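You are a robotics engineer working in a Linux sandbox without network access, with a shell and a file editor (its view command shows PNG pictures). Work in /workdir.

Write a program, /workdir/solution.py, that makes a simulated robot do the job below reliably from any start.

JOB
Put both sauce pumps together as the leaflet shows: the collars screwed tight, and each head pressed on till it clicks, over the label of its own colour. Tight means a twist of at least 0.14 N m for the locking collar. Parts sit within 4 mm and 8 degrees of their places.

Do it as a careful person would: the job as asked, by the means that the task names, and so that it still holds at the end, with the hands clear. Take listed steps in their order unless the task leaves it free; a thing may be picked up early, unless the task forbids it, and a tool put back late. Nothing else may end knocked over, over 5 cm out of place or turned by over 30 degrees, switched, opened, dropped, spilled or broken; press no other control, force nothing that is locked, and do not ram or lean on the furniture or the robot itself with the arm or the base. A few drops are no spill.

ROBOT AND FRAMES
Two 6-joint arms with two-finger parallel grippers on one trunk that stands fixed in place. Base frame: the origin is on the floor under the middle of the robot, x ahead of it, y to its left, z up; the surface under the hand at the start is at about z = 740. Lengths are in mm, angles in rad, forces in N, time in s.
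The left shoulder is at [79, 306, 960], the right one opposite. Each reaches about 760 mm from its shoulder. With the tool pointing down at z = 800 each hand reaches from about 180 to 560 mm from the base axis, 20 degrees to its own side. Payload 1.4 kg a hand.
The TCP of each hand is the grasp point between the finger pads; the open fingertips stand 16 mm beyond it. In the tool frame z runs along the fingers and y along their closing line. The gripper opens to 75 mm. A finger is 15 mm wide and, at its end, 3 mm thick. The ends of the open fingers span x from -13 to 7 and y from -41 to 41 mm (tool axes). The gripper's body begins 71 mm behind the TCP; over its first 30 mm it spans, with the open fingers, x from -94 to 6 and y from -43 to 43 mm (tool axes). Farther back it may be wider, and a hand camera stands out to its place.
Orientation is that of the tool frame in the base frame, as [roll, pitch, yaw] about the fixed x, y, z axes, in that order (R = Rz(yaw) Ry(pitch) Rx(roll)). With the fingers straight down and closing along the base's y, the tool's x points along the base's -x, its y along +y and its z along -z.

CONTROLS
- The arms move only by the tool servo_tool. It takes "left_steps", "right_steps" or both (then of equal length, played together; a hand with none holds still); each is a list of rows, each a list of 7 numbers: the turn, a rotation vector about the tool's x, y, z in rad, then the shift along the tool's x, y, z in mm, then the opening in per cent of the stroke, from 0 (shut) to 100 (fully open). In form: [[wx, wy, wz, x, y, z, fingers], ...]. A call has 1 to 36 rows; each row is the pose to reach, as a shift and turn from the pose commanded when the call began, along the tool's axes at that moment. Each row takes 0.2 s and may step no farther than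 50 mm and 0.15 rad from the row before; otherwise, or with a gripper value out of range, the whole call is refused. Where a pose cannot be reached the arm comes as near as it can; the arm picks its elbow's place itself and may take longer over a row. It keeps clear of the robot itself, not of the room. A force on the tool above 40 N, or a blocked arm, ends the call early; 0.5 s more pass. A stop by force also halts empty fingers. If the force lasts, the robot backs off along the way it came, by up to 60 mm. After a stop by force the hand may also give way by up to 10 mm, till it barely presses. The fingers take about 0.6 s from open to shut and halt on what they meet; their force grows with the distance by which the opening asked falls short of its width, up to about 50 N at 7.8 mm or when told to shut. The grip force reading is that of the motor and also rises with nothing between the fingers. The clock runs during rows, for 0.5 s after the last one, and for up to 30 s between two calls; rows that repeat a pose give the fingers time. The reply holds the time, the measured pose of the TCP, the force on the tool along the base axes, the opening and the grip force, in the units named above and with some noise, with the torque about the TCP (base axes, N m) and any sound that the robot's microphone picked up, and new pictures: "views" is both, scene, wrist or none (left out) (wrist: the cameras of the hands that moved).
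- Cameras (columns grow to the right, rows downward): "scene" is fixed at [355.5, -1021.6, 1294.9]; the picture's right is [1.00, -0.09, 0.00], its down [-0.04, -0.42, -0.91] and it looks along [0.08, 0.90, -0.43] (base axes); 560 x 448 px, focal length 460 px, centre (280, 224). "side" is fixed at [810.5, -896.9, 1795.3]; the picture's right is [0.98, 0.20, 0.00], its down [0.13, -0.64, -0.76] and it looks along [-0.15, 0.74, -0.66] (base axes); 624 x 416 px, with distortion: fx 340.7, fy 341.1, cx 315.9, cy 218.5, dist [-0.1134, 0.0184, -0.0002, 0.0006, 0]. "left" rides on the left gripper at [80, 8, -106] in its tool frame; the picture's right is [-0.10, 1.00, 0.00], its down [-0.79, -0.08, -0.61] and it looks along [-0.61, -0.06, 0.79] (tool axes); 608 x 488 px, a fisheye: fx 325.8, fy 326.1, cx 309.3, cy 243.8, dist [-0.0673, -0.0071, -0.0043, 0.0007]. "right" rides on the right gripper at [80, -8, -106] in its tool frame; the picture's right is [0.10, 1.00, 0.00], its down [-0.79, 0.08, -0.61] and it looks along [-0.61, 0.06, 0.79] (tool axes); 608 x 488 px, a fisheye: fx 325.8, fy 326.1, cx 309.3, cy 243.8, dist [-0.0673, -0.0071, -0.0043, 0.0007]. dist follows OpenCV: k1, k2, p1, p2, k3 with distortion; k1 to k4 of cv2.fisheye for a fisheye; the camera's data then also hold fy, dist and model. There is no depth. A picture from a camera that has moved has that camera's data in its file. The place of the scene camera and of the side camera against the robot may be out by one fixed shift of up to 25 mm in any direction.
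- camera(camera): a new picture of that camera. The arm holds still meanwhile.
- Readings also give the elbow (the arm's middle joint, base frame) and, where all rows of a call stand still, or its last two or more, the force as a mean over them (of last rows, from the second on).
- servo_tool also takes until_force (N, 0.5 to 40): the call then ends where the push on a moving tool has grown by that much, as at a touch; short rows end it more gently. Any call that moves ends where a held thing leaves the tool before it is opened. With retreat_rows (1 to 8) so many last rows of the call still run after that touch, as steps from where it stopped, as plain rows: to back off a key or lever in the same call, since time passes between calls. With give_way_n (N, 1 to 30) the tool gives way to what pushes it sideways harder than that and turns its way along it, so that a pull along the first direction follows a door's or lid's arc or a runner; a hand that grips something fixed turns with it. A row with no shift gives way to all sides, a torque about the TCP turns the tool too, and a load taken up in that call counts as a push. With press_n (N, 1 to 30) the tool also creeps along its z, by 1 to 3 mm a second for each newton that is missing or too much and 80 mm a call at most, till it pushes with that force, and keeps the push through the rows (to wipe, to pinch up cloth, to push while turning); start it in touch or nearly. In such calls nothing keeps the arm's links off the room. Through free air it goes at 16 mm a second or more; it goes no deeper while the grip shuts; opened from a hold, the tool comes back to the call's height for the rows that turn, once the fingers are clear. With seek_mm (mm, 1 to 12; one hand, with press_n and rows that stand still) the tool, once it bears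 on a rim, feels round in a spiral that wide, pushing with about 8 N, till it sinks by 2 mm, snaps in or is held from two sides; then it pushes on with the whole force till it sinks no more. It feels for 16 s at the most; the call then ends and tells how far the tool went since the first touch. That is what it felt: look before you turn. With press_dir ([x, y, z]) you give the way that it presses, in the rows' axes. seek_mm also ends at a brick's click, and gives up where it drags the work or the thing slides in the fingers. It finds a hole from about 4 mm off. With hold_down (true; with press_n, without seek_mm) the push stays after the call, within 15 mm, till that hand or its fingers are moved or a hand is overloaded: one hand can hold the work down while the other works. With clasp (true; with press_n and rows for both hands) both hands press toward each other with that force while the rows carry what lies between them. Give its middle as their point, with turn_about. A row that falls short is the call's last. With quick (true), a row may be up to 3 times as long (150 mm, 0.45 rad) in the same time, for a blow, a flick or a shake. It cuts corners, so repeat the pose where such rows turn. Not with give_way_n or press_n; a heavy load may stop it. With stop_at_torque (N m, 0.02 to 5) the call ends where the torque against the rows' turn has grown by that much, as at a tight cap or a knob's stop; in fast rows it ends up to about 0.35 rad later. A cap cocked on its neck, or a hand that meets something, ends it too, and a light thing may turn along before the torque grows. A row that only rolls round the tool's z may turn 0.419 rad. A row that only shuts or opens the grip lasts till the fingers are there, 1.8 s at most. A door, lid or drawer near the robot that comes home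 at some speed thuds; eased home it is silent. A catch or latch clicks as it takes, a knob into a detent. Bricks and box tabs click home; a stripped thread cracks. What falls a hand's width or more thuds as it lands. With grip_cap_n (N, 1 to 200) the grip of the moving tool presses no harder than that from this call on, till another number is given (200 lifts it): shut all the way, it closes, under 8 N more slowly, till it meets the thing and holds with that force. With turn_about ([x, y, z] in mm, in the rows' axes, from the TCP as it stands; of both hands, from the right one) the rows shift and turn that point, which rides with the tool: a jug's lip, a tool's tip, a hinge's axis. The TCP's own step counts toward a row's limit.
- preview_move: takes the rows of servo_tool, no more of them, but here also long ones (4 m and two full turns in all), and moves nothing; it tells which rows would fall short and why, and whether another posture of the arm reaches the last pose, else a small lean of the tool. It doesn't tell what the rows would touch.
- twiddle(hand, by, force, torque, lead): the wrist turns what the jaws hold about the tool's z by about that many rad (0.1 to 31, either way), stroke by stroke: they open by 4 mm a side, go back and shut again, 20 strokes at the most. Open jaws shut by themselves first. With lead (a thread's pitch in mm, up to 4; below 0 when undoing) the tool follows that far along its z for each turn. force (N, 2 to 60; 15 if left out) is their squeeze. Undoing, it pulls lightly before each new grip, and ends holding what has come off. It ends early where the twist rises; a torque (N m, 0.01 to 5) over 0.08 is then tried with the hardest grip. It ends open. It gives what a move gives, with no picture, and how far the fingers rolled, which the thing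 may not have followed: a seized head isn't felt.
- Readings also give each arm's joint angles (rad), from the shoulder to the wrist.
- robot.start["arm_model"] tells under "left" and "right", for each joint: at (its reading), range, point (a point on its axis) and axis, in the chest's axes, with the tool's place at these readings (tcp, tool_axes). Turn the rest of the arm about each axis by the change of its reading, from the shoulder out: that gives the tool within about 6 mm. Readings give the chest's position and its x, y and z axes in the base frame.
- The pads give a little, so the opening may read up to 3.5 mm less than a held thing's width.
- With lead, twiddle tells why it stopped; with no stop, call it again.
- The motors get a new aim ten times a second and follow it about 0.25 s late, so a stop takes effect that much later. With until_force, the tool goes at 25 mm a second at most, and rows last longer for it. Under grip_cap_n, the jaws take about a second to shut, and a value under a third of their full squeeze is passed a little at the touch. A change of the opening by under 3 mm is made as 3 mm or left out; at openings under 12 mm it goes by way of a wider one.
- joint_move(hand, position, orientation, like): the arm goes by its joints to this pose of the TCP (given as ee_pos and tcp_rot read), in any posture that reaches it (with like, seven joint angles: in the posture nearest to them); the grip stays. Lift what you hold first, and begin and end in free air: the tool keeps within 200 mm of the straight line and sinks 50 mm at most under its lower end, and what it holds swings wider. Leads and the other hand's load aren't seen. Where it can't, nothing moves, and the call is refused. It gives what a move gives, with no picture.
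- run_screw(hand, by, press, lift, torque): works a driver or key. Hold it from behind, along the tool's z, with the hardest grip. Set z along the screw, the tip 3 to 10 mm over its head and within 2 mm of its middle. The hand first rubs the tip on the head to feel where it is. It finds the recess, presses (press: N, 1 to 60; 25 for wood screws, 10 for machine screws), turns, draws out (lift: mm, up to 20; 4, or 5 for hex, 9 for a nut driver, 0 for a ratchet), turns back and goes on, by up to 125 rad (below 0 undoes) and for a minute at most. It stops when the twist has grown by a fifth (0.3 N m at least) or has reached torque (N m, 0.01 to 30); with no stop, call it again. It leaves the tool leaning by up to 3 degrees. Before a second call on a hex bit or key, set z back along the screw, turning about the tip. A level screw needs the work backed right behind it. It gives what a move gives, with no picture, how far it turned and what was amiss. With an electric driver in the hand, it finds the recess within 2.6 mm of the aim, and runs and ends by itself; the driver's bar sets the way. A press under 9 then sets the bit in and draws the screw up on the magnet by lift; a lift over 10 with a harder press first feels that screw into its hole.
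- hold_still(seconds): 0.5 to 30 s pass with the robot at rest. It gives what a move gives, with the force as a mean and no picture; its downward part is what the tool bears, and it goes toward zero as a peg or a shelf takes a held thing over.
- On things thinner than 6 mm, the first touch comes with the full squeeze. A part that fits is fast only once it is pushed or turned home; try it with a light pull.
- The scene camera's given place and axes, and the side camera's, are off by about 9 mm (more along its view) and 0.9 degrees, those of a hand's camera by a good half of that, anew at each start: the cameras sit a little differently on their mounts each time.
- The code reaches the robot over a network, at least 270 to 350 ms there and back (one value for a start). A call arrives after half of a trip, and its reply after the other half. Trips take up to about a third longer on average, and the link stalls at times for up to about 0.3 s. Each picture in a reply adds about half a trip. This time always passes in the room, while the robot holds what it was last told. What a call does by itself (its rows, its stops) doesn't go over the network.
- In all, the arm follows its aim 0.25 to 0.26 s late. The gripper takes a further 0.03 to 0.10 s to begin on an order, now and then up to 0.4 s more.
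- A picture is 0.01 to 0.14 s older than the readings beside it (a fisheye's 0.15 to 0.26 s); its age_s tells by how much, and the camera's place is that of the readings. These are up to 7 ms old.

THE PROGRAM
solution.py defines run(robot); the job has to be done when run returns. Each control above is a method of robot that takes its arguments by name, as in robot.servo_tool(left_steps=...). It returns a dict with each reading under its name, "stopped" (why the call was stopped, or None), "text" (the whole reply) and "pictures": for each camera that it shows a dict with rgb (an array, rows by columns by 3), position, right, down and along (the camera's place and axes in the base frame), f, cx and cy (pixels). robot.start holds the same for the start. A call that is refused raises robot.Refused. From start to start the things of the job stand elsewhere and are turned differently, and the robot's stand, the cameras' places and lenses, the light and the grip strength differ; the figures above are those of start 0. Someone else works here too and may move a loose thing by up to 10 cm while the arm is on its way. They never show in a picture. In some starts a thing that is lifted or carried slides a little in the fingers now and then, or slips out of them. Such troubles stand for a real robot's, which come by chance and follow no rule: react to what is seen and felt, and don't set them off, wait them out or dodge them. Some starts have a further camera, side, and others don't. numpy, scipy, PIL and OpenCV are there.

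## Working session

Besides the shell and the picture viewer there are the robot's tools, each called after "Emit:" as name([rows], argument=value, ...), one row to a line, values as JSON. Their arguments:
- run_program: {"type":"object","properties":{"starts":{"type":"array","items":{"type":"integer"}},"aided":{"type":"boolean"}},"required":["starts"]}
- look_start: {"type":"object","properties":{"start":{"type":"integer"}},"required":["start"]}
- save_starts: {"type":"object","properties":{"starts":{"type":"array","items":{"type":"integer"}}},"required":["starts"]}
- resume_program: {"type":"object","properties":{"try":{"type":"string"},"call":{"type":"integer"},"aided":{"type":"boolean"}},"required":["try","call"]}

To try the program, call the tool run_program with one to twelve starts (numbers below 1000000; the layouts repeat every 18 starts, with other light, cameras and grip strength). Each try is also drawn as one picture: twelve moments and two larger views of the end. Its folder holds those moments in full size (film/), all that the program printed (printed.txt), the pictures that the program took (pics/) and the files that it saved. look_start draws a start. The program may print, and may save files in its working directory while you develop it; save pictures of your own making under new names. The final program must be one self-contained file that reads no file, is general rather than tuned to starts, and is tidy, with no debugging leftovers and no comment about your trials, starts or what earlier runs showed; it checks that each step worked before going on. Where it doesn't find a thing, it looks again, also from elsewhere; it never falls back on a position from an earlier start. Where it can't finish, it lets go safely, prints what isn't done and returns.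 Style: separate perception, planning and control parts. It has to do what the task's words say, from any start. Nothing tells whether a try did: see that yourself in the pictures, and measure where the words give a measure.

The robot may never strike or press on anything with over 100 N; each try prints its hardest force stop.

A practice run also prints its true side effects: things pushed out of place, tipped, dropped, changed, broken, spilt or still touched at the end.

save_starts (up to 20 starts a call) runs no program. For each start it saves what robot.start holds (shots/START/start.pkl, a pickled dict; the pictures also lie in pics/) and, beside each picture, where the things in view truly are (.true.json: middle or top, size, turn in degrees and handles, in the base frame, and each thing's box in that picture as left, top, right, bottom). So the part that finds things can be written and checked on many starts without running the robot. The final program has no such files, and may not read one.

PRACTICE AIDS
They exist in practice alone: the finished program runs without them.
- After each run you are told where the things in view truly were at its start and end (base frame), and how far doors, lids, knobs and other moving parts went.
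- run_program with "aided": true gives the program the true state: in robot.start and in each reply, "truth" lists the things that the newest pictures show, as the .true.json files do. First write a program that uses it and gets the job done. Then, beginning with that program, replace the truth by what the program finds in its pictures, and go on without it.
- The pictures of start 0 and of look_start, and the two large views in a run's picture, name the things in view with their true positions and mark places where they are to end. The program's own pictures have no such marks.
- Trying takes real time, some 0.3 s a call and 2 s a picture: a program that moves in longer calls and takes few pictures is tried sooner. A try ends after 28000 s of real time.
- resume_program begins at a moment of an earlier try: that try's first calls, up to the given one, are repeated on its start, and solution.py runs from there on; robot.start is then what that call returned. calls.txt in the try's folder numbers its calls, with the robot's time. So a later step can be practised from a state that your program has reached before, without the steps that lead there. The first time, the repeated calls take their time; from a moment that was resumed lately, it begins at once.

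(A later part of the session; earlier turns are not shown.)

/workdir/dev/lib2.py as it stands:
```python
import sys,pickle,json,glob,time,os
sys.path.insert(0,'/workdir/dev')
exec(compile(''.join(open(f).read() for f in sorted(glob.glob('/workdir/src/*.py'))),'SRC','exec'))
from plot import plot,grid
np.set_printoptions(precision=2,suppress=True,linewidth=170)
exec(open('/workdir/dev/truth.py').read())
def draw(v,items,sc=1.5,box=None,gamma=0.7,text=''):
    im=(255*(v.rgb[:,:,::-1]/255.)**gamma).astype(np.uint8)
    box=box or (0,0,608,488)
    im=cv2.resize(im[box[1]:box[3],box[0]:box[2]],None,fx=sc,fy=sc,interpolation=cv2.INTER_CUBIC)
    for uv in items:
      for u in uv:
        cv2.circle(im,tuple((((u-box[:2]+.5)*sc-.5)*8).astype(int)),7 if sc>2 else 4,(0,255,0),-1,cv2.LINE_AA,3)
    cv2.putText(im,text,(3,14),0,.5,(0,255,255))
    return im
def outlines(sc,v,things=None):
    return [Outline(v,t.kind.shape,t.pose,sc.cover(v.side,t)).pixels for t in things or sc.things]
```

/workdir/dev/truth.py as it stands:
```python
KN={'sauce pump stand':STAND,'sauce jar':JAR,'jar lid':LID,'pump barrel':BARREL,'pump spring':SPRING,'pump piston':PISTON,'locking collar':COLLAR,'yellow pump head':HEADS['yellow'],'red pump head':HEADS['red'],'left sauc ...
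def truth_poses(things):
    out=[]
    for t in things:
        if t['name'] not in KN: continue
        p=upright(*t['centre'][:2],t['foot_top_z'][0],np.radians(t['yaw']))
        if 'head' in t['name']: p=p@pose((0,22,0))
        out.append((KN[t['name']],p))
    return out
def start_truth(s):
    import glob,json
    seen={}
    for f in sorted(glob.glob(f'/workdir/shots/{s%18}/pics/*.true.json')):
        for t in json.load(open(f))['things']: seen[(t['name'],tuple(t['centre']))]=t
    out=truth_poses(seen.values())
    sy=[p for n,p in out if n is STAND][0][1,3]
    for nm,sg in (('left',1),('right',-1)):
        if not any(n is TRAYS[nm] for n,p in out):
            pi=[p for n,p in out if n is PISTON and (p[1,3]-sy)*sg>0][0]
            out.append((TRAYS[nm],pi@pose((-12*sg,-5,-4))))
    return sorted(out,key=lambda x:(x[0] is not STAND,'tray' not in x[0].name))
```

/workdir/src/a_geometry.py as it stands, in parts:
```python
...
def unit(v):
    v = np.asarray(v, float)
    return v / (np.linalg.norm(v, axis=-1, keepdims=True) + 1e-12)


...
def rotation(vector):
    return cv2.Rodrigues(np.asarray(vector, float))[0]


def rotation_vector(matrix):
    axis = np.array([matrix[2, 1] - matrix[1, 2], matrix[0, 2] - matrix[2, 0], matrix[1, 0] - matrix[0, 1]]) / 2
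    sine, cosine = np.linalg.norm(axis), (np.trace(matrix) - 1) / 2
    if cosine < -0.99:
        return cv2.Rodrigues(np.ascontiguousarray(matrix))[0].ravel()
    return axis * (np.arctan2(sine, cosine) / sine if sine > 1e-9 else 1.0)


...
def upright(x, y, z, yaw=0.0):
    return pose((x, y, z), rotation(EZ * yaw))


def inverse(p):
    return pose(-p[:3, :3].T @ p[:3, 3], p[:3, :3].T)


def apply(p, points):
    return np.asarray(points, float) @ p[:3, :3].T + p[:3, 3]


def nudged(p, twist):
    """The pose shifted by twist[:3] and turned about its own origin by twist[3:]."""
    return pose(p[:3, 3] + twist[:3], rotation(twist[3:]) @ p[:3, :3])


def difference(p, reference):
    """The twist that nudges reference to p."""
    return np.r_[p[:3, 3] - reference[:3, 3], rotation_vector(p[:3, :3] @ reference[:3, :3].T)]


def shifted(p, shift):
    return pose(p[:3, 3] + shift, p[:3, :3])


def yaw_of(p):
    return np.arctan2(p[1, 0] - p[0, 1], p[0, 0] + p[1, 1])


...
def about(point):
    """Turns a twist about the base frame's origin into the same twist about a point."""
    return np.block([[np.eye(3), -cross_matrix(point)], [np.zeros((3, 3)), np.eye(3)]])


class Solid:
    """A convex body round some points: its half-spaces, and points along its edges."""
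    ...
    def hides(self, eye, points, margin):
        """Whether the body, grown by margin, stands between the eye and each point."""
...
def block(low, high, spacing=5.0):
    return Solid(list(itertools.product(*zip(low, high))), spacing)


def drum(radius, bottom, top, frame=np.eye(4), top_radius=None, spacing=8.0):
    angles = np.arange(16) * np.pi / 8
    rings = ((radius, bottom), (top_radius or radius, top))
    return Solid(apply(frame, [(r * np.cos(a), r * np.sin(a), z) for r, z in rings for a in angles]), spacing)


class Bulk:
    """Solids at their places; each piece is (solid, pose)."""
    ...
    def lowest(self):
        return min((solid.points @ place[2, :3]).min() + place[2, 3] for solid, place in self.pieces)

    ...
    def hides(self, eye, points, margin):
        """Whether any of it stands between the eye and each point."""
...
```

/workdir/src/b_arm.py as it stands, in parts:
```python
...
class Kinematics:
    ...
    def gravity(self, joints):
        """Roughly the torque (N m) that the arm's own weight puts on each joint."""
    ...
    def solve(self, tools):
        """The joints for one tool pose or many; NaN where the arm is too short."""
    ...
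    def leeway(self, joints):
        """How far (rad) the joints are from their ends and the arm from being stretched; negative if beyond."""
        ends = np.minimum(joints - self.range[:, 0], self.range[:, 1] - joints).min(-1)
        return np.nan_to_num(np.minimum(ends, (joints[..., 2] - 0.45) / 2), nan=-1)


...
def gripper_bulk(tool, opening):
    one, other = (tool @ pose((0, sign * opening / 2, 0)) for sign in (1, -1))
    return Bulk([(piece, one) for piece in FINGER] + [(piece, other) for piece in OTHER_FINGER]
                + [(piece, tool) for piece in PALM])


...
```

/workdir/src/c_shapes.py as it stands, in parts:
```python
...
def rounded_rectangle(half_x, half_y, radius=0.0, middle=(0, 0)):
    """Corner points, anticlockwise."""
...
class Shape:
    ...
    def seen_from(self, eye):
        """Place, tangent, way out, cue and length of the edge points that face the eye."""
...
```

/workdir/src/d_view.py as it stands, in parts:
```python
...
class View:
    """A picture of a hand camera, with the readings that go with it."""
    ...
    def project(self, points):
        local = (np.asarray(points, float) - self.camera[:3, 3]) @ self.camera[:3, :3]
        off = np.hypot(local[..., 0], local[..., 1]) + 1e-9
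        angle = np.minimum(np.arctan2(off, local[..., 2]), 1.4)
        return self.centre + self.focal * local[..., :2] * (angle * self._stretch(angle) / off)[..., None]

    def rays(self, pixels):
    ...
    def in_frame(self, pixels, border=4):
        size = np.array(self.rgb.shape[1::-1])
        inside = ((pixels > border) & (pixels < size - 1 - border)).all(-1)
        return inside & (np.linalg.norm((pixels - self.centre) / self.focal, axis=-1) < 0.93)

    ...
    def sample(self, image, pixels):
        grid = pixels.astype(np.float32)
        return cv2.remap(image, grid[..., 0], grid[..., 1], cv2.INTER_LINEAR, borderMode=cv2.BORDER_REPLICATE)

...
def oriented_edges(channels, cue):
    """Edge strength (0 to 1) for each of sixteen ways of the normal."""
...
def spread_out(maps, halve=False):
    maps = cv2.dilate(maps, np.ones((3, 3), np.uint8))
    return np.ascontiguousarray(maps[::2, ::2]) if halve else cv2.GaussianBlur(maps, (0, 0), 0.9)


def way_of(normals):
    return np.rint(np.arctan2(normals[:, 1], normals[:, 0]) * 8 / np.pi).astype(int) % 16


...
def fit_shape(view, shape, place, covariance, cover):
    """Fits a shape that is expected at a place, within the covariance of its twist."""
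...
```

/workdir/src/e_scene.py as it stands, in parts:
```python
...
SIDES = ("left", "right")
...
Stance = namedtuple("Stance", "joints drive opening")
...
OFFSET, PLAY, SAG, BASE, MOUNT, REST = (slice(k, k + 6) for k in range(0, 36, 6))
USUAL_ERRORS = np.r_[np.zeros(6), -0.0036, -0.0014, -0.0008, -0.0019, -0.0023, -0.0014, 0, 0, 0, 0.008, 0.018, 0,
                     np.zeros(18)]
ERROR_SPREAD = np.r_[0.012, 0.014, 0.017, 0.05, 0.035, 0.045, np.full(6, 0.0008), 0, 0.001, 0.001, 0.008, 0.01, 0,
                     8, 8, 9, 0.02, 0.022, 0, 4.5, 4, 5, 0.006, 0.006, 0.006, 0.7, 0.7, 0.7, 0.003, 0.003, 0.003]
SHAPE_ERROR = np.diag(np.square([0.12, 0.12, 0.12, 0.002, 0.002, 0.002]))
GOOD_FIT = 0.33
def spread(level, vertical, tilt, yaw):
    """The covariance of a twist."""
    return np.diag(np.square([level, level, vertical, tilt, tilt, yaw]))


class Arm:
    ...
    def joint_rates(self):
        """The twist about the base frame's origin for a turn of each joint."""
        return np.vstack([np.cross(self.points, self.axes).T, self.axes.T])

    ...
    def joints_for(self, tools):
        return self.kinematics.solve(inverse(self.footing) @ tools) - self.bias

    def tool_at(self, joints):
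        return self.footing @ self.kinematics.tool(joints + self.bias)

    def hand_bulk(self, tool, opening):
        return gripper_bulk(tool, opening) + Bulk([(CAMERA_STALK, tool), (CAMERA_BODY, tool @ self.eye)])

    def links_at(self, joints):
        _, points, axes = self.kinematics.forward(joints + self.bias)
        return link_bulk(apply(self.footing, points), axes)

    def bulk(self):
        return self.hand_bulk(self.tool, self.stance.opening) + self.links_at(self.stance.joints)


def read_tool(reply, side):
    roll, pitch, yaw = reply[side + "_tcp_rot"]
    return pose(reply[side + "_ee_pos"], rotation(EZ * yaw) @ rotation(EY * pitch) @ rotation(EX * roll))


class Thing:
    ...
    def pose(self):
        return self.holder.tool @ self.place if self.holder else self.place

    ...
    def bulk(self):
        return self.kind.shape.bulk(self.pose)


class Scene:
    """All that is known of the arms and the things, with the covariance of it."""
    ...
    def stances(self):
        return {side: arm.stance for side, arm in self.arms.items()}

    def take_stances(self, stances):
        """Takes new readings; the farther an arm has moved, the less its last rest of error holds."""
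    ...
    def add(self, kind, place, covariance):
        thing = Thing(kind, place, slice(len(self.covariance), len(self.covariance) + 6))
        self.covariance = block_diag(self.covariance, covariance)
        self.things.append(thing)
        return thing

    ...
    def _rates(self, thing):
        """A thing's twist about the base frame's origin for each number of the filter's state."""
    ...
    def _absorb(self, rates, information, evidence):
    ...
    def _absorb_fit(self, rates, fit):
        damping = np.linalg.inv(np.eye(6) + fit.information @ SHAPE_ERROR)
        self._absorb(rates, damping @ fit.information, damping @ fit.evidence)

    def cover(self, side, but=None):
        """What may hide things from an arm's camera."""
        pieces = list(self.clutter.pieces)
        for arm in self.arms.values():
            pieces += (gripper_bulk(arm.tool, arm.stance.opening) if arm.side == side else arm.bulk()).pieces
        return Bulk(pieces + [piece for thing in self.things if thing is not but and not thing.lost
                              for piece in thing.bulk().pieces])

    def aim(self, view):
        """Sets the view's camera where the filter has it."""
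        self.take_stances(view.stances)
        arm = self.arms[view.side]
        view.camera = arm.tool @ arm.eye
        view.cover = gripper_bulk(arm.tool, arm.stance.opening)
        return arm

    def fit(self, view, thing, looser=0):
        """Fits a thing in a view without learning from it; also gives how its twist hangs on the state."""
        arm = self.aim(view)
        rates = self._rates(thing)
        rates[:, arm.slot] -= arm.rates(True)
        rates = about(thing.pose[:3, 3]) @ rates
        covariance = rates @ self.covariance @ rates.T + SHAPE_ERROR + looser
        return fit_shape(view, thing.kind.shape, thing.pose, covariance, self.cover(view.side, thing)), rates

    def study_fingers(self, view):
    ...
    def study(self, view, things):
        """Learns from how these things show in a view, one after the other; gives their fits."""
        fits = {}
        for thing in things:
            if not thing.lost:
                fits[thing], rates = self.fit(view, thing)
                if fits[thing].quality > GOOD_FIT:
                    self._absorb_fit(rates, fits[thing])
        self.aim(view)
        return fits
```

View /workdir/v/a.jpg

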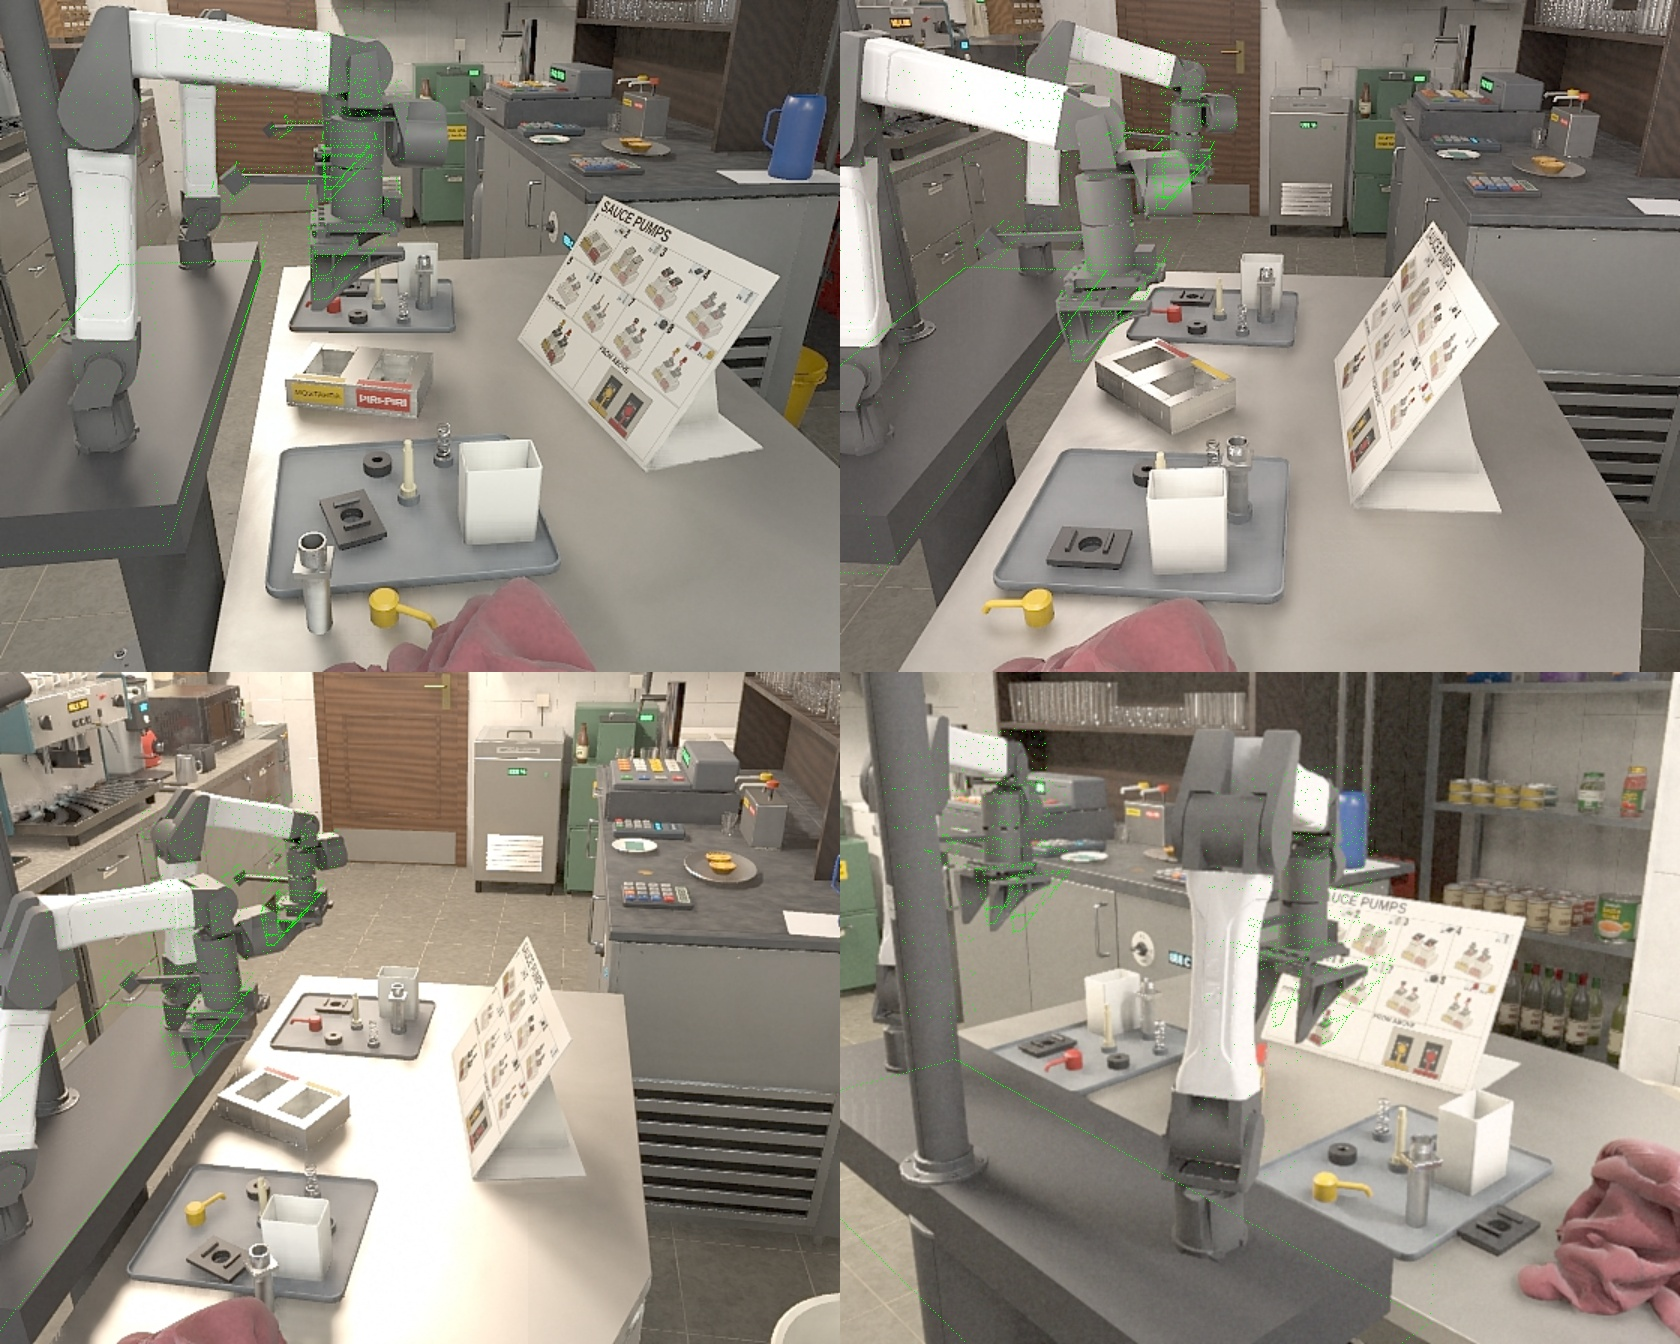

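```bash
cd /workdir && cat > src/f_finder.py <<'E'


# ======================================================================
# Perception: finding things whose place is not known
# ======================================================================

WORK_AREA = np.array([(150.0, -720.0), (760.0, 800.0)])
STANDING = np.eye(4)


class FloorPlan:
    """Views laid onto level planes, where a thing's level edges show in their true size and place."""

    def __init__(self, views, area=WORK_AREA, cell=1.5):
        self.views, self.cell, self.low = views, cell, area[0]
        self.size = np.ceil((area[1] - area[0]) / cell / 8).astype(int) * 8
        self.clear = [self._clear_pixels(view) for view in views]

    @staticmethod
    def _clear_pixels(view):
        """Where the picture shows more than the robot's own gripper."""
        rows, columns = view.rgb.shape[:2]
        pixels = np.dstack(np.meshgrid(np.arange(2, columns, 4), np.arange(2, rows, 4))).astype(float)
        eye = view.camera[:3, 3]
        hidden = view.cover.hides(eye, eye + 260 * view.rays(pixels.reshape(-1, 2)), 4).reshape(pixels.shape[:2])
        return cv2.resize((view.in_frame(pixels) & ~hidden).astype(np.float32), (columns, rows))

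    def place_of(self, rows, columns):
        return self.low + self.cell * np.stack([columns, rows], -1)

    def layers(self, z):
        """For each view: the window of the plan that it shows at that height, its pixels there, and their weight."""
        columns, rows = np.meshgrid(*(np.arange(3.5, size, 8) for size in self.size))
        points = np.dstack([self.place_of(rows, columns), np.full(rows.shape, z)])
        for view, clear in zip(self.views, self.clear):
            pixels, sight = view.project(points), view.camera[:3, 3] - points
            distance = np.linalg.norm(sight, axis=-1)
            weight = view.in_frame(pixels) * np.clip(sight[..., 2] / distance * 5 - 2.3, 0, 1) * np.minimum(1, 300 / distance) ** 2
            if weight.any():
                coarse = ndimage.find_objects((weight > 0).astype(int))[0]
                pixels, weight = (cv2.resize(a[coarse].astype(np.float32), None, fx=8, fy=8) for a in (pixels, weight))
                window = tuple(slice(8 * part.start, 8 * part.stop) for part in coarse)
                yield view, window, pixels, cv2.erode(weight * view.sample(clear, pixels), np.ones((7, 7)))

    def edges(self, z, cue):
        total = np.zeros((*self.size[::-1], 16), np.float32)
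        weights = np.full(self.size[::-1], 0.25, np.float32)
        for view, window, pixels, weight in self.layers(z):
            total[window] += spread_out(oriented_edges(view.sample(view.channels, pixels), cue)) * weight[..., None]
            weights[window] += weight
        return np.ascontiguousarray(total.transpose(2, 0, 1)) / weights

    def likely_places(self, kind, rest, count):
        """The poses at which a thing that rests in this way matches the plan best."""
        points, outs, cues = level_edges(kind.shape, rest)
        levels = np.round(points[:, 2] / 4) * 4 + TABLE + TRAY_FLOOR / 2
        folds = kind.folds if rest[2, 2] ** 2 > 0.99 else 1
        step = 2.5 * self.cell / np.linalg.norm(points[:, :2], axis=1).max()
        yaws = np.arange(0, 2 * np.pi / folds, max(step, 0.05)) if folds else np.zeros(1)
        scores = np.zeros((len(yaws), *self.size[::-1]), np.float32)
        pad = int(np.linalg.norm(points[:, :2], axis=1).max() / self.cell) + 2
        for level, cue in set(zip(levels, cues)):
            alike = (levels == level) & (cues == cue)
            if alike.sum() > 2:
                maps = np.pad(self.edges(level, cue), ((0, 0), (pad, pad), (pad, pad)))
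                for score, yaw in zip(scores, yaws):
                    turn = rotation(EZ * yaw).T
                    cells = np.rint((points[alike] @ turn)[:, :2] / self.cell).astype(int) + pad
                    for (column, row), way in zip(cells, way_of(outs[alike] @ turn)):
                        score += maps[way, row:row + self.size[1], column:column + self.size[0]]
        best = scores.max(0)
        rows, columns = np.nonzero((best == ndimage.maximum_filter(best, int(16 / self.cell))) & (best > 0))
        order = np.argsort(-best[rows, columns])[:count]
        return [upright(*self.place_of(row, column), TABLE + TRAY_FLOOR / 2, yaws[scores[:, row, column].argmax()]) @ rest
                for row, column in zip(rows[order], columns[order])]

    def cloth(self):
        """The heap of dull red cloth on the table, as slabs where all views show its colour."""
        pieces = []
        for z in TABLE + np.arange(10, 171, 20):
            votes, weights = (np.zeros(self.size[::-1], np.float32) for _ in range(2))
            for view, window, pixels, weight in self.layers(z):
                red, green, blue, _ = np.moveaxis(view.sample(view.channels, pixels), -1, 0)
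                votes[window] += weight * ((red - green > 0.2) & (green - blue < 0.2))
                weights[window] += weight
            filled = cv2.morphologyEx((votes > 0.8 * weights + 0.05).astype(np.uint8), cv2.MORPH_CLOSE, np.ones((3, 3)))
            filled = cv2.morphologyEx(filled, cv2.MORPH_OPEN, np.ones((int(42 / self.cell) | 1,) * 2))
            tile = int(70 / self.cell)
            for row, column in itertools.product(*(range(0, size, tile) for size in filled.shape)):
                cells = np.argwhere(filled[row:row + tile, column:column + tile])
                if len(cells) > 4 * tile:
                    corners = self.place_of(*(cv2.convexHull(cells.astype(np.int32))[:, 0] + (row, column)).T)
                    pieces.append((Solid([(*c, z + dz) for c in corners for dz in (-10, 10)], 12.0), np.eye(4)))
        return Bulk(pieces)


def level_edges(shape, rest, count=90):
    """Points, ways out and cues of the level edges that a resting thing shows from above."""
    found = []
    for k in range(8):
        eye = apply(inverse(rest), 400 * EZ + 200 * rotation(EZ * (k + 0.5) * np.pi / 4)[0])
        rows = shape.seen_from(eye)
        rows = rows[~shape.bulk(np.eye(4)).hides(eye, rows[:, :3], -0.4)]
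        points, tangents, outs = apply(rest, rows[:, :3]), rows[:, 3:6] @ rest[:3, :3].T, rows[:, 6:9] @ rest[:3, :3].T
        across = np.cross(tangents, EZ)
        across *= np.where((across * outs).sum(1) < 0, -1, 1)[:, None]
        found.append(np.c_[points, across, rows[:, 9]][np.abs(tangents[:, 2]) < 0.25])
    found = np.vstack(found)
    found = found[np.random.default_rng(0).permutation(len(found))[:count]]
    return found[:, :3], found[:, 3:6], found[:, 6].astype(int)


def weigh(views, kind, place, cover):
    """Fits a likely place in the nearest views together; gives the pose and how well it fits."""
    middle = apply(place, EZ * kind.height / 2)
    views = [view for view in views if view.in_frame(view.project(middle), 25)
             and not (view.cover + cover).hides(view.camera[:3, 3], middle[None], 0)[0]]
    views = sorted(views, key=lambda view: np.linalg.norm(view.camera[:3, 3] - middle))[:4]
    for covariance in (spread(2.5, 2.5, 0.01, 0.06), spread(0.6, 0.6, 0.003, 0.01), spread(0.3, 0.3, 0.002, 0.005)):
        fits = [fit_shape(view, kind.shape, place, covariance, view.cover + cover) for view in views] + [NO_FIT]
        information = sum(fit.information for fit in fits) + np.linalg.inv(covariance)
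        place = nudged(place, np.linalg.solve(information, sum(fit.evidence for fit in fits)))
    return place, sum(fit.quality * fit.extent for fit in fits) / (sum(fit.extent for fit in fits) + 8)


def sight_stand(scene, views):
    """Finds the stand in one of these views of one arm whose errors are not yet known, and learns from it."""
    best, best_merit = None, 0
    for view in views:
        scene.aim(view)
        for place in FloorPlan([view], cell=4.0).likely_places(STAND, STANDING, 2):
            sight = unit(place[:3, 3] - view.camera[:3, 3])
            covariance = spread(5, 5, 0.05, 0.05) + block_diag(18 ** 2 * np.outer(sight, sight), np.zeros((3, 3)))
            fit = fit_shape(view, STAND.shape, place, covariance, view.cover)
            merit = (fit.quality - 0.45) * fit.extent
            if merit > best_merit:
                best, best_merit = (view, nudged(place, fit.twist)), merit
    if best is None:
        return None
    view, place = best
    stand = next((thing for thing in scene.things if thing.kind is STAND), None)
    stand = stand or scene.add(STAND, upright(*place[:2, 3], TABLE, yaw_of(place)), spread(50, 0.05, 0.0003, 0.3))
    scene.seen_at(view, stand, place)
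    return stand
E
python - <<'E'
s=open('src/e_scene.py').read()
s=s.replace('''    def fit(self, view, thing, looser=0):
        """Fits a thing in a view without learning from it; also gives how its twist hangs on the state."""
        arm = self.aim(view)
        rates = self._rates(thing)
        rates[:, arm.slot] -= arm.rates(True)
        rates = about(thing.pose[:3, 3]) @ rates
        covariance = rates @ self.covariance @ rates.T + SHAPE_ERROR + looser
        return fit_shape(view, thing.kind.shape, thing.pose, covariance, self.cover(view.side, thing)), rates
''','''    def _rates_in(self, view, thing):
        """A thing's twist against a view's camera for each number of the filter's state."""
        arm = self.aim(view)
        rates = self._rates(thing)
        rates[:, arm.slot] -= arm.rates(True)
        return about(thing.pose[:3, 3]) @ rates

    def fit(self, view, thing, looser=0):
        """Fits a thing in a view without learning from it."""
        rates = self._rates_in(view, thing)
        covariance = rates @ self.covariance @ rates.T + SHAPE_ERROR + looser
        return fit_shape(view, thing.kind.shape, thing.pose, covariance, self.cover(view.side, thing))

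    def seen_at(self, view, thing, place):
        """Learns that a thing shows roughly at this place in a view."""
        rates, information = self._rates_in(view, thing), np.linalg.inv(spread(3, 3, 0.015, 0.01))
        self._absorb(rates, information, information @ difference(place, thing.pose))

    def doubt_again(self):
        """Keeps the estimates but forgets how sure it was of the arms, to go over the same views once more."""
        size = 2 * len(ERROR_SPREAD)
        self.covariance = block_diag(np.diag(np.tile(ERROR_SPREAD, 2) ** 2) / 4, self.covariance[size:, size:])
''').replace('''                fits[thing], rates = self.fit(view, thing)
                if fits[thing].quality > GOOD_FIT:
                    self._absorb_fit(rates, fits[thing])
''','''                fits[thing] = self.fit(view, thing)
                if fits[thing].quality > GOOD_FIT:
                    self._absorb_fit(self._rates_in(view, thing), fits[thing])
''')
open('src/e_scene.py','w').write(s)
E
cat > src/g_plan.py <<'E'


# ======================================================================
# Planning: routes, lookouts and grips
# ======================================================================

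ROBOT_BODY = Bulk((solid, np.eye(4)) for solid in (block((-200, -440, 835), (150, 440, 893), 30.0),
                                                   drum(75, 893, 1750, spacing=30.0)))
TRAVEL_MARGIN = 22.0
ARM_MARGIN = 28.0
LEEWAY = 0.05


class Snag(Exception):
    """A step did not go as planned."""


def outward(side):
    return 1 if side == "left" else -1


def tool_turn(azimuth, pitch, lean=0.0):
    """Fingers down, the camera behind them as seen along azimuth; pitch swings the fingers ahead."""
    return rotation(EZ * azimuth) @ rotation(-EY * pitch) @ rotation(EX * lean) @ FINGERS_DOWN


def posture(arm, radius, bearing, z, pitch=0.0, roll=0.0, lean=0.0):
    """The joints that put the tool at a radius and bearing from the arm's base; bearings grow outward."""
    bearing, roll, lean = (angle * outward(arm.side) for angle in (bearing, roll, lean))
    position = arm.kinematics.base * (1, 1, 0) + (radius * np.cos(bearing), radius * np.sin(bearing), z)
    return arm.kinematics.solve(pose(position, tool_turn(bearing, pitch, lean) @ rotation(-EZ * roll)))


def parked(arm):
    return posture(arm, 255, 0.35, 1020)


def survey_postures(arm):
    return [posture(arm, *numbers) for numbers in (
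        (265, 0.45, 1000, -0.15, 0.0, 0.0), (385, 0.55, 1010, 0.15, -0.4, 0.1), (430, 0.05, 1000, 0.35, 0.3, 0.0),
        (270, -0.1, 1000, -0.1, -0.3, 0.15), (330, -0.4, 1010, 0.1, 0.8, -0.2), (440, -0.55, 1000, 0.3, -0.3, 0.0),
        (400, -0.95, 1010, 0.3, 0.2, -0.1), (290, -0.9, 1000, 0.0, -0.2, 0.1))]


class Space:
    """The room that one arm has to move in, with what it carries."""

    def __init__(self, scene, arm, ignored=(), with_other_arm=True):
        self.arm = arm
        self.things = Bulk(scene.clutter.pieces + [piece for thing in scene.things for piece in thing.bulk().pieces
                                                   if not (thing.holder is arm or thing.lost or thing in ignored)])
        self.other_arm = Bulk(piece for other in scene.arms.values() if other is not arm and with_other_arm
                              for piece in other.bulk().pieces)
        self.load = [(solid, thing.place) for thing in scene.things if thing.holder is arm
                     for solid in thing.kind.shape.solids]
        self.far_edge = far_edge(scene)

    def clearance(self, joints, opening, enough=TRAVEL_MARGIN):
        """The least gap between the arm in that posture and all else, but no more than enough."""
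        tool = self.arm.tool_at(joints)
        hand, links = self.arm.hand_bulk(tool, opening), self.arm.links_at(joints)
        body = Bulk(hand.pieces[2 * len(FINGER):] + links.pieces[1:])
        hand = hand + Bulk((solid, tool @ place) for solid, place in self.load)
        enough = min(enough, body.lowest() - TABLE - TRAY_FLOOR, hand.lowest() - TABLE + 6)
        if self.far_edge is not None:
            enough = min(enough, -(hand.corners() @ self.far_edge[:3]).max() - self.far_edge[3])
        enough = (hand + Bulk(links.pieces[1:])).gap(self.things, enough)
        enough = hand.gap(ROBOT_BODY, enough + 10) - 10
        return (hand + links).gap(self.other_arm, enough + ARM_MARGIN) - ARM_MARGIN

    def raised(self, joints, rise):
        """The posture with the tool higher, and nearer the base if it has to be."""
        tool = self.arm.tool_at(joints)
        inward = unit((self.arm.kinematics.base - tool[:3, 3]) * (1, 1, 0))
        options = self.arm.joints_for(np.array([shifted(tool, EZ * rise + inward * back) for back in range(0, 260, 20)]))
        usable = self.arm.kinematics.leeway(options) > min(LEEWAY, self.arm.kinematics.leeway(joints))
        return options[usable.argmax()] if usable.any() else joints

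    def route(self, goal, opening):
        """Postures from where the arm is to the goal, as clear of everything as its two ends allow."""
        start = self.arm.stance.joints
        ends = [(self.arm.tool_at(joints)[:3, 3], self.clearance(joints, opening)) for joints in (start, goal)]
        ways = [[start, goal]] + [[start, self.raised(start, up), self.raised(goal, down), goal]
                                  for up, down in ((40, 40), (100, 20), (20, 100), (100, 100), (180, 180))]
        drawn_in = [np.r_[joints[0], parked(self.arm)[1:5], joints[5]] for joints in (start, goal)]
        ways += [[start, self.raised(start, rise), *drawn_in, self.raised(goal, rise), goal] for rise in (60, 160)]
        best, least = None, 12.0
        for way in ways:
            path, shortfall = through(way, 0.035), 0.0
            for joints in path[1:-1]:
                position = self.arm.tool_at(joints)[:3, 3]
                need = min(TRAVEL_MARGIN, *(gap - 2 + 0.25 * np.linalg.norm(position - end) for end, gap in ends))
                shortfall = max(shortfall, need - self.clearance(joints, opening, need))
                if shortfall >= least:
                    break
            if shortfall < least:
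                best, least = path, shortfall
            if least < 0.1:
                break
        if best is None:
            raise Snag(f"the {self.arm.side} arm has no clear route")
        return best

    def lookouts(self, point, opening, worth, count, nearest=130.0):
        """Clear postures from which the arm's camera has the point in sight, the worthiest first.

        worth rates the vectors from the point to the camera.
        """
        arm, chance, size = self.arm, np.random.default_rng(1), 30000
        heights, azimuths = chance.uniform(0.1, 1.0, size), chance.uniform(-np.pi, np.pi, size)
        offsets = np.c_[np.sqrt(1 - heights ** 2) * np.array([np.cos(azimuths), np.sin(azimuths)]).T.T.T, heights] if False else \
            np.c_[np.sqrt(1 - heights ** 2)[:, None] * np.c_[np.cos(azimuths), np.sin(azimuths)], heights]
        offsets *= chance.uniform(nearest, 380, (size, 1))
        along = unit(np.c_[chance.uniform(-1.6, 1.6, (size, 2)), -np.ones(size)])
        across = unit(np.cross(along, np.c_[chance.normal(size=(size, 2)), np.zeros(size)]))
        tools = np.tile(np.eye(4), (size, 1, 1))
        tools[:, :3, :3] = np.stack([np.cross(across, along), across, along], -1)
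        tools[:, :3, 3] = point + offsets - tools[:, :3, :3] @ arm.eye[:3, 3]
        seen = np.einsum("nij,ni->nj", tools[:, :3, :3], point - tools[:, :3, 3])
        arm.lens.camera = arm.eye
        joints = arm.joints_for(tools)
        usable = np.flatnonzero(arm.lens.in_frame(arm.lens.project(seen), 75) & (arm.kinematics.leeway(joints) > 0.12))
        usable = usable[~gripper_bulk(np.eye(4), opening).hides(arm.eye[:3, 3], seen[usable], 16)]
        found = []
        for k in usable[np.argsort(-worth(offsets[usable]))][:400]:
            if all(np.linalg.norm(offsets[k] - offsets[other]) > 45 for other in found):
                if self.clearance(joints[k], opening) >= TRAVEL_MARGIN - 4:
                    found.append(k)
            if len(found) == count:
                break
        return list(joints[found])


def through(postures, step):
    """A dense path through some postures."""
    path = [postures[0]]
    for start, end in zip(postures, postures[1:]):
        path.extend(np.linspace(start, end, 1 + max(1, int(np.ceil(np.abs(end - start).max() / step))))[1:])
    return path


def tray_corners(tray):
    return apply(tray.pose, np.c_[rounded_rectangle(*TRAY_HALF), np.zeros(4)])


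def far_edge(scene):
    """The plane behind the trays, leaning back like the leaflet that stands there."""
    trays = [thing for thing in scene.things if thing.kind in TRAYS.values()]
    if len(trays) < 2:
        return None
    away = unit(np.cross(trays[0].pose[:3, 3] - trays[1].pose[:3, 3], EZ))
    away *= np.sign(away[0])
    reach = max((tray_corners(tray) @ away).max() for tray in trays) + 90
    normal = unit(away - 0.4 * EZ)
    return np.r_[normal, -normal @ (away * reach + EZ * TABLE)]
E
python - <<'E'
s=open('src/g_plan.py').read()
a=s.index("        offsets = np.c_[np.sqrt(1 - heights ** 2) * np.array");b=s.index("        offsets *= chance")
s=s[:a]+"        offsets = np.c_[np.sqrt(1 - heights ** 2)[:, None] * np.c_[np.cos(azimuths), np.sin(azimuths)], heights]\n"+s[b:]
open('src/g_plan.py','w').write(s)
E
cat > src/i_hand.py <<'E'


# ======================================================================
# Control: moving soft arms whose joints stick
# ======================================================================

# A moving joint trails its command by its friction, which grows with its load, and by what its weight pulls.
LAG = np.array([7.2, 7.8, 18.3, 19.5, 17.0, 14.3]) / 1000
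LAG_BY_LOAD = np.array([0, 1.94, 0, 0, 8.0, 0]) / 1000
DROOP = np.array([0.3, -1.9, -23.6, 1.2, 0, 0.3]) / 1000
DROOP_BY_LOAD = np.array([0, -0.1, 4.0, -5.0, -3.0, 0]) / 1000
STIFFNESS = np.array([80.0, 80.0, 80.0, 12.0, 10.0, 10.0])
LANDING_SCATTER = 0.0018
JOINT_SETS = np.array(list(itertools.product((False, True), repeat=6)))


class Hand:
    """Drives one arm and its gripper. Rows count from the last command, so that is kept track of."""

    def __init__(self, robot, scene, side):
        self.robot, self.scene, self.side = robot, scene, side
        self.arm = scene.arms[side]
        self.kinematics = self.arm.kinematics
        self.command = self.kinematics.first_joints.copy()
        self.command_known = True
        self.opening = FULL_OPENING
        self.learnt_lag = np.zeros((2, 6))
        self.wrench = np.zeros(6)

    @property
    def joints(self):
        return self.arm.stance.joints

    def lag(self, joints, ways):
        """How far the command must be ahead of joints that turn these ways (-1, 0 or 1)."""
        load = self.kinematics.gravity(joints)
        learnt = (self.learnt_lag[0] * (1 - ways) + self.learnt_lag[1] * (1 + ways)) / 2
        return DROOP + DROOP_BY_LOAD * load + ways * (LAG + LAG_BY_LOAD * np.abs(load)) + learnt

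    def _learn_lag(self, ways):
        miss = np.clip(self.command - self.joints - self.lag(self.joints, ways), -0.012, 0.012)
        self.learnt_lag += 0.45 * miss * np.array([ways < 0, ways > 0])
        self.learnt_lag = np.clip(self.learnt_lag, -0.02, 0.02)

    def read(self, reply):
        joints = self.kinematics.solve(read_tool(reply, self.side))
        if np.isnan(joints).any():
            joints = np.array(reply[self.side + "_joint angles"])[self.kinematics.indices]
        drive = np.clip((self.command - joints) / 0.01, -1, 1)
        self.scene.take_stances({self.side: Stance(joints, drive, reply[self.side + "_grip_width"])})
        self.wrench = np.r_[reply[self.side + "_ft_force"], reply[self.side + "_moment"]]

    def play(self, commands, rest=1, **options):
        """Sends commanded postures as rows, and holds the last one for some more."""
        rows = [self.command]
        for command in commands:
            move = difference(self.kinematics.tool(command), self.kinematics.tool(rows[-1]))
            parts = int(np.ceil(max(np.linalg.norm(move[:3]) / 45, np.linalg.norm(move[3:]) / 0.135, 0.01)))
            rows.extend(np.linspace(rows[-1], command, parts + 1)[1:])
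        rows = np.clip(rows[1:] + rows[-1:] * rest, *(self.kinematics.range + (0.005, -0.005)).T)
        for first in range(0, len(rows), 36):
            back = inverse(self.kinematics.tool(self.command))
            moves = [back @ self.kinematics.tool(row) for row in rows[first:first + 36]]
            steps = [[*rotation_vector(move[:3, :3]), *move[:3, 3], self.opening / FULL_OPENING * 100] for move in moves]
            reply = self.robot.servo_tool(**{self.side + "_steps": np.array(steps).tolist()}, **options)
            self.command = rows[first:first + 36][-1]
            self.read(reply)
            if reply["stopped"] or "out of reach" in reply["text"]:
                self.command, self.command_known = self.joints + self.lag(self.joints, np.zeros(6)), False
                raise Snag(f"the {self.side} arm stopped: {reply['stopped'] or 'out of reach'}")
        return reply

    def follow(self, path, pace=1.0, free=True):
        """Moves through a dense path of postures; at pace 1 the tool goes some 170 mm a second."""
        path = np.array(path)
        tools = [self.kinematics.tool(joints) for joints in path]
        moves = np.array([difference(b, a) for a, b in zip(tools, tools[1:])])
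        rows = np.maximum(np.linalg.norm(moves[:, :3], axis=1) / 34, np.abs(np.diff(path, axis=0)).max(1) / 0.1) / pace
        rows = np.r_[0, np.cumsum(rows + 1e-6)]
        times = np.linspace(0, 1, 3 + int(1.25 * rows[-1]))
        times = rows[-1] * (times - 0.1 * np.sin(2 * np.pi * times))
        path = np.array([np.interp(times, rows, angles) for angles in path.T]).T
        ways, turned, commands = np.zeros(6), path[0], [self.command]
        for joints in path[1:]:
            moving = np.abs(joints - turned) > 0.002
            ways, turned = np.where(moving, np.sign(joints - turned), ways), np.where(moving, joints, turned)
            goal = joints - USUAL_ERRORS[PLAY] * 0
            commands.append(np.where(ways != 0, goal + self.lag(joints, ways), commands[-1]))
        self.play(commands[1:], rest=2)
        if free:
            self._learn_lag(ways)

    def regain_command(self):
        """After a stop the command is not known; a move by the joints, in free air, sets it anew."""
        if not self.command_known:
            tool = self.kinematics.tool(self.joints)
            roll, pitch = np.arctan2(tool[2, 1], tool[2, 2]), -np.arcsin(tool[2, 0])
            reply = self.robot.joint_move(hand=self.side, position=tool[:3, 3].tolist(),
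                                          orientation=[roll, pitch, np.arctan2(tool[1, 0], tool[0, 0])])
            self.command, self.command_known = self.joints.copy(), True
            self.read(reply)

    def travel(self, goal, pace=1.0):
        """Goes to a posture by a clear route."""
        if np.abs(goal - self.joints).max() > 0.02:
            self.follow(Space(self.scene, self.arm).route(goal, self.opening), pace)
        self.regain_command()

    def slide(self, target, pace=0.4, free=True):
        """Moves the tool in a straight line to a true pose."""
        twist = difference(target, self.arm.tool)
        shares = np.linspace(0, 1, 2 + int(max(np.linalg.norm(twist[:3]) / 4, np.linalg.norm(twist[3:]) / 0.03)))
        path = self.arm.joints_for(np.array([nudged(self.arm.tool, twist * share) for share in shares]))
        path = path[:np.r_[self.kinematics.leeway(path[1:]) > -0.12, False].argmin() + 1]
        if len(path) < 2 or np.isnan(path).any():
            raise Snag(f"the {self.side} arm cannot reach there")
        self.follow(path - path[0] + self.joints, pace, free)

    def miss(self, target, point):
        """The twist about a point of the tool that would bring the tool to a pose."""
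        return about(point - self.arm.tool[:3, 3]) @ difference(target, self.arm.tool)

    def correct(self, target, point, weights, free=True):
        """One small move toward a pose, by those joints whose move promises to do more good than harm."""
        wanted = weights * self.miss(target, point)
        rates = weights[:, None] * (about(point) @ self.arm.joint_rates())
        options = []
        for chosen in JOINT_SETS:
            used = rates * chosen
            turns = np.linalg.solve(used.T @ used + np.eye(6), used.T @ wanted)
            options.append((((wanted - used @ turns) ** 2).sum() + ((LANDING_SCATTER * used) ** 2).sum(), turns * chosen))
        turns = min(options, key=lambda option: option[0])[1]
        ways = np.sign(turns)
        if not ways.any():
            return False
        drive = np.clip(self.lag(self.joints, ways) / 0.01, -1, 1)
        goal = self.joints + turns - self.arm.errors[PLAY] * (drive - self.arm.stance.drive)
        self.play([np.where(ways != 0, goal + self.lag(goal, ways), self.command)])
        if free:
            self._learn_lag(ways)
        return True

    def settle(self, target, point=None, within=0.8, upright_weight=1.0, tries=8):
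        """Corrects till the given point of the tool (in its frame) is within so many mm of its target."""
        weights = np.array([1, 1, upright_weight, 35, 35, 35])
        for _ in range(tries):
            place = self.arm.tool[:3, 3] if point is None else apply(self.arm.tool, point)
            if np.linalg.norm(weights * self.miss(target, place)) < within or not self.correct(target, place, weights):
                break

    def relax(self):
        """Takes the push out of the joints without moving them."""
        self.play([self.joints + self.lag(self.joints, np.zeros(6))], rest=0)

    def set_opening(self, opening, **options):
        self.opening = min(opening, FULL_OPENING)
        return self.play([self.command], rest=4, **options)

    def picture(self):
        reply = self.robot.camera(camera=self.side)
        view = View(reply["pictures"][self.side], self.side, self.scene.stances())
        self.scene.aim(view)
        return view
E
sed -i 's/            goal = joints - USUAL_ERRORS\[PLAY\] \* 0\n//' src/i_hand.py; python - <<'E'
s=open('/workdir/src/i_hand.py').read()
s=s.replace("            goal = joints - USUAL_ERRORS[PLAY] * 0\n","").replace("np.where(ways != 0, goal + self.lag(joints, ways), commands[-1])","np.where(ways != 0, joints + self.lag(joints, ways), commands[-1])")
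open('/workdir/src/i_hand.py','w').write(s)
E
cat > dev/build.sh <<'E'
#!/bin/bash
# usage: build.sh [extra files appended]
cd /workdir; cat src/*.py "$@" > solution.py; python -c "import ast;ast.parse(open('solution.py').read())" && wc -l solution.py
E
chmod +x dev/build.sh
cat > dev/x_survey.py <<'E'

import pickle
def run(robot):
    scene=Scene(robot.start);H={s:Hand(robot,scene,s) for s in SIDES};out=[]
    for s in SIDES: H[s].travel(parked(H[s].arm))
    for s in SIDES:
        for q in survey_postures(H[s].arm):
            H[s].travel(q); r=robot.camera(camera=s)
            out.append((r['pictures'][s],s,{k:tuple(v) for k,v in scene.stances().items()},q-H[s].joints))
        H[s].travel(parked(H[s].arm))
    pickle.dump((robot.start,out),open('survey.pkl','wb'))
    print(np.round(np.std([o[3] for o in out],0)*1000,1))
E
export OMP_NUM_THREADS=1 OPENBLAS_NUM_THREADS=1; cat > dev/t18.py <<'E'
exec(open('/workdir/dev/lib2.py').read())
d=pickle.load(open(f'shots/8/start.pkl','rb'));sc=Scene(d)
for s in SIDES:
    a=sc.arms[s];Q=[parked(a)]+survey_postures(a)+[parked(a)];print(a.kinematics.leeway(np.array(Q)))
    for q in Q:
        t=time.time();sp=Space(sc,a);p=sp.route(q,75);print(len(p),round(sp.clearance(q,75,100)),round(time.time()-t,2),end=' | ');sc.take_stances({s:Stance(q,np.zeros(6),75)})
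    print()
E
python dev/t18.py; dev/build.sh dev/x_survey.py
```

```text
[ 0.05 -0.01  0.11  0.36  0.03  0.15  0.26  0.31  0.11  0.05]
27 100 0.03 | 6 100 0.01 | 13 100 0.01 | 18 100 0.02 | 15 100 0.02 | 24 100 0.03 | 27 40 0.03 | 63 -17 0.15 | 9 9 0.02 | 39 100 0.04 | 
[ 0.05 -0.01  0.11  0.36  0.03  0.15  0.26  0.31  0.11  0.05]
24 100 0.03 | 6 100 0.01 | 13 100 0.01 | 18 100 0.02 | 15 100 0.02 | 24 100 0.03 | 27 100 0.03 | 13 93 0.02 | 9 73 0.01 | 39 100 0.04 | 
1462 solution.py
```

```bash
cd /workdir && export OMP_NUM_THREADS=1 OPENBLAS_NUM_THREADS=1; python - <<'E'
s=open('/workdir/src/g_plan.py').read()
s=s.replace("posture(arm, 255, 0.35, 1020)","posture(arm, 280, 0.35, 1010, 0.15)")
a=s.index("        (265, 0.45");b=s.index("class Space")
s=s[:a]+'''        (265, 0.45, 975, -0.1, 0.0, 0.0), (375, 0.55, 1000, 0.15, -0.4, 0.1), (430, 0.05, 1000, 0.35, 0.3, 0.0),
        (270, -0.1, 975, -0.08, -0.3, 0.15), (330, -0.4, 1000, 0.1, 0.8, -0.2), (440, -0.55, 1000, 0.3, -0.3, 0.0),
        (400, -0.95, 1010, 0.3, 0.2, -0.1), (290, -0.9, 990, 0.0, -0.2, 0.1))]


'''+s[b:]
open('/workdir/src/g_plan.py','w').write(s)
E
python dev/t18.py | grep '^\['; dev/build.sh dev/x_survey.py
```

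```text
[0.23 0.13 0.18 0.36 0.15 0.19 0.26 0.31 0.15 0.23]
[0.23 0.13 0.18 0.36 0.15 0.19 0.26 0.31 0.15 0.23]
1462 solution.py
```

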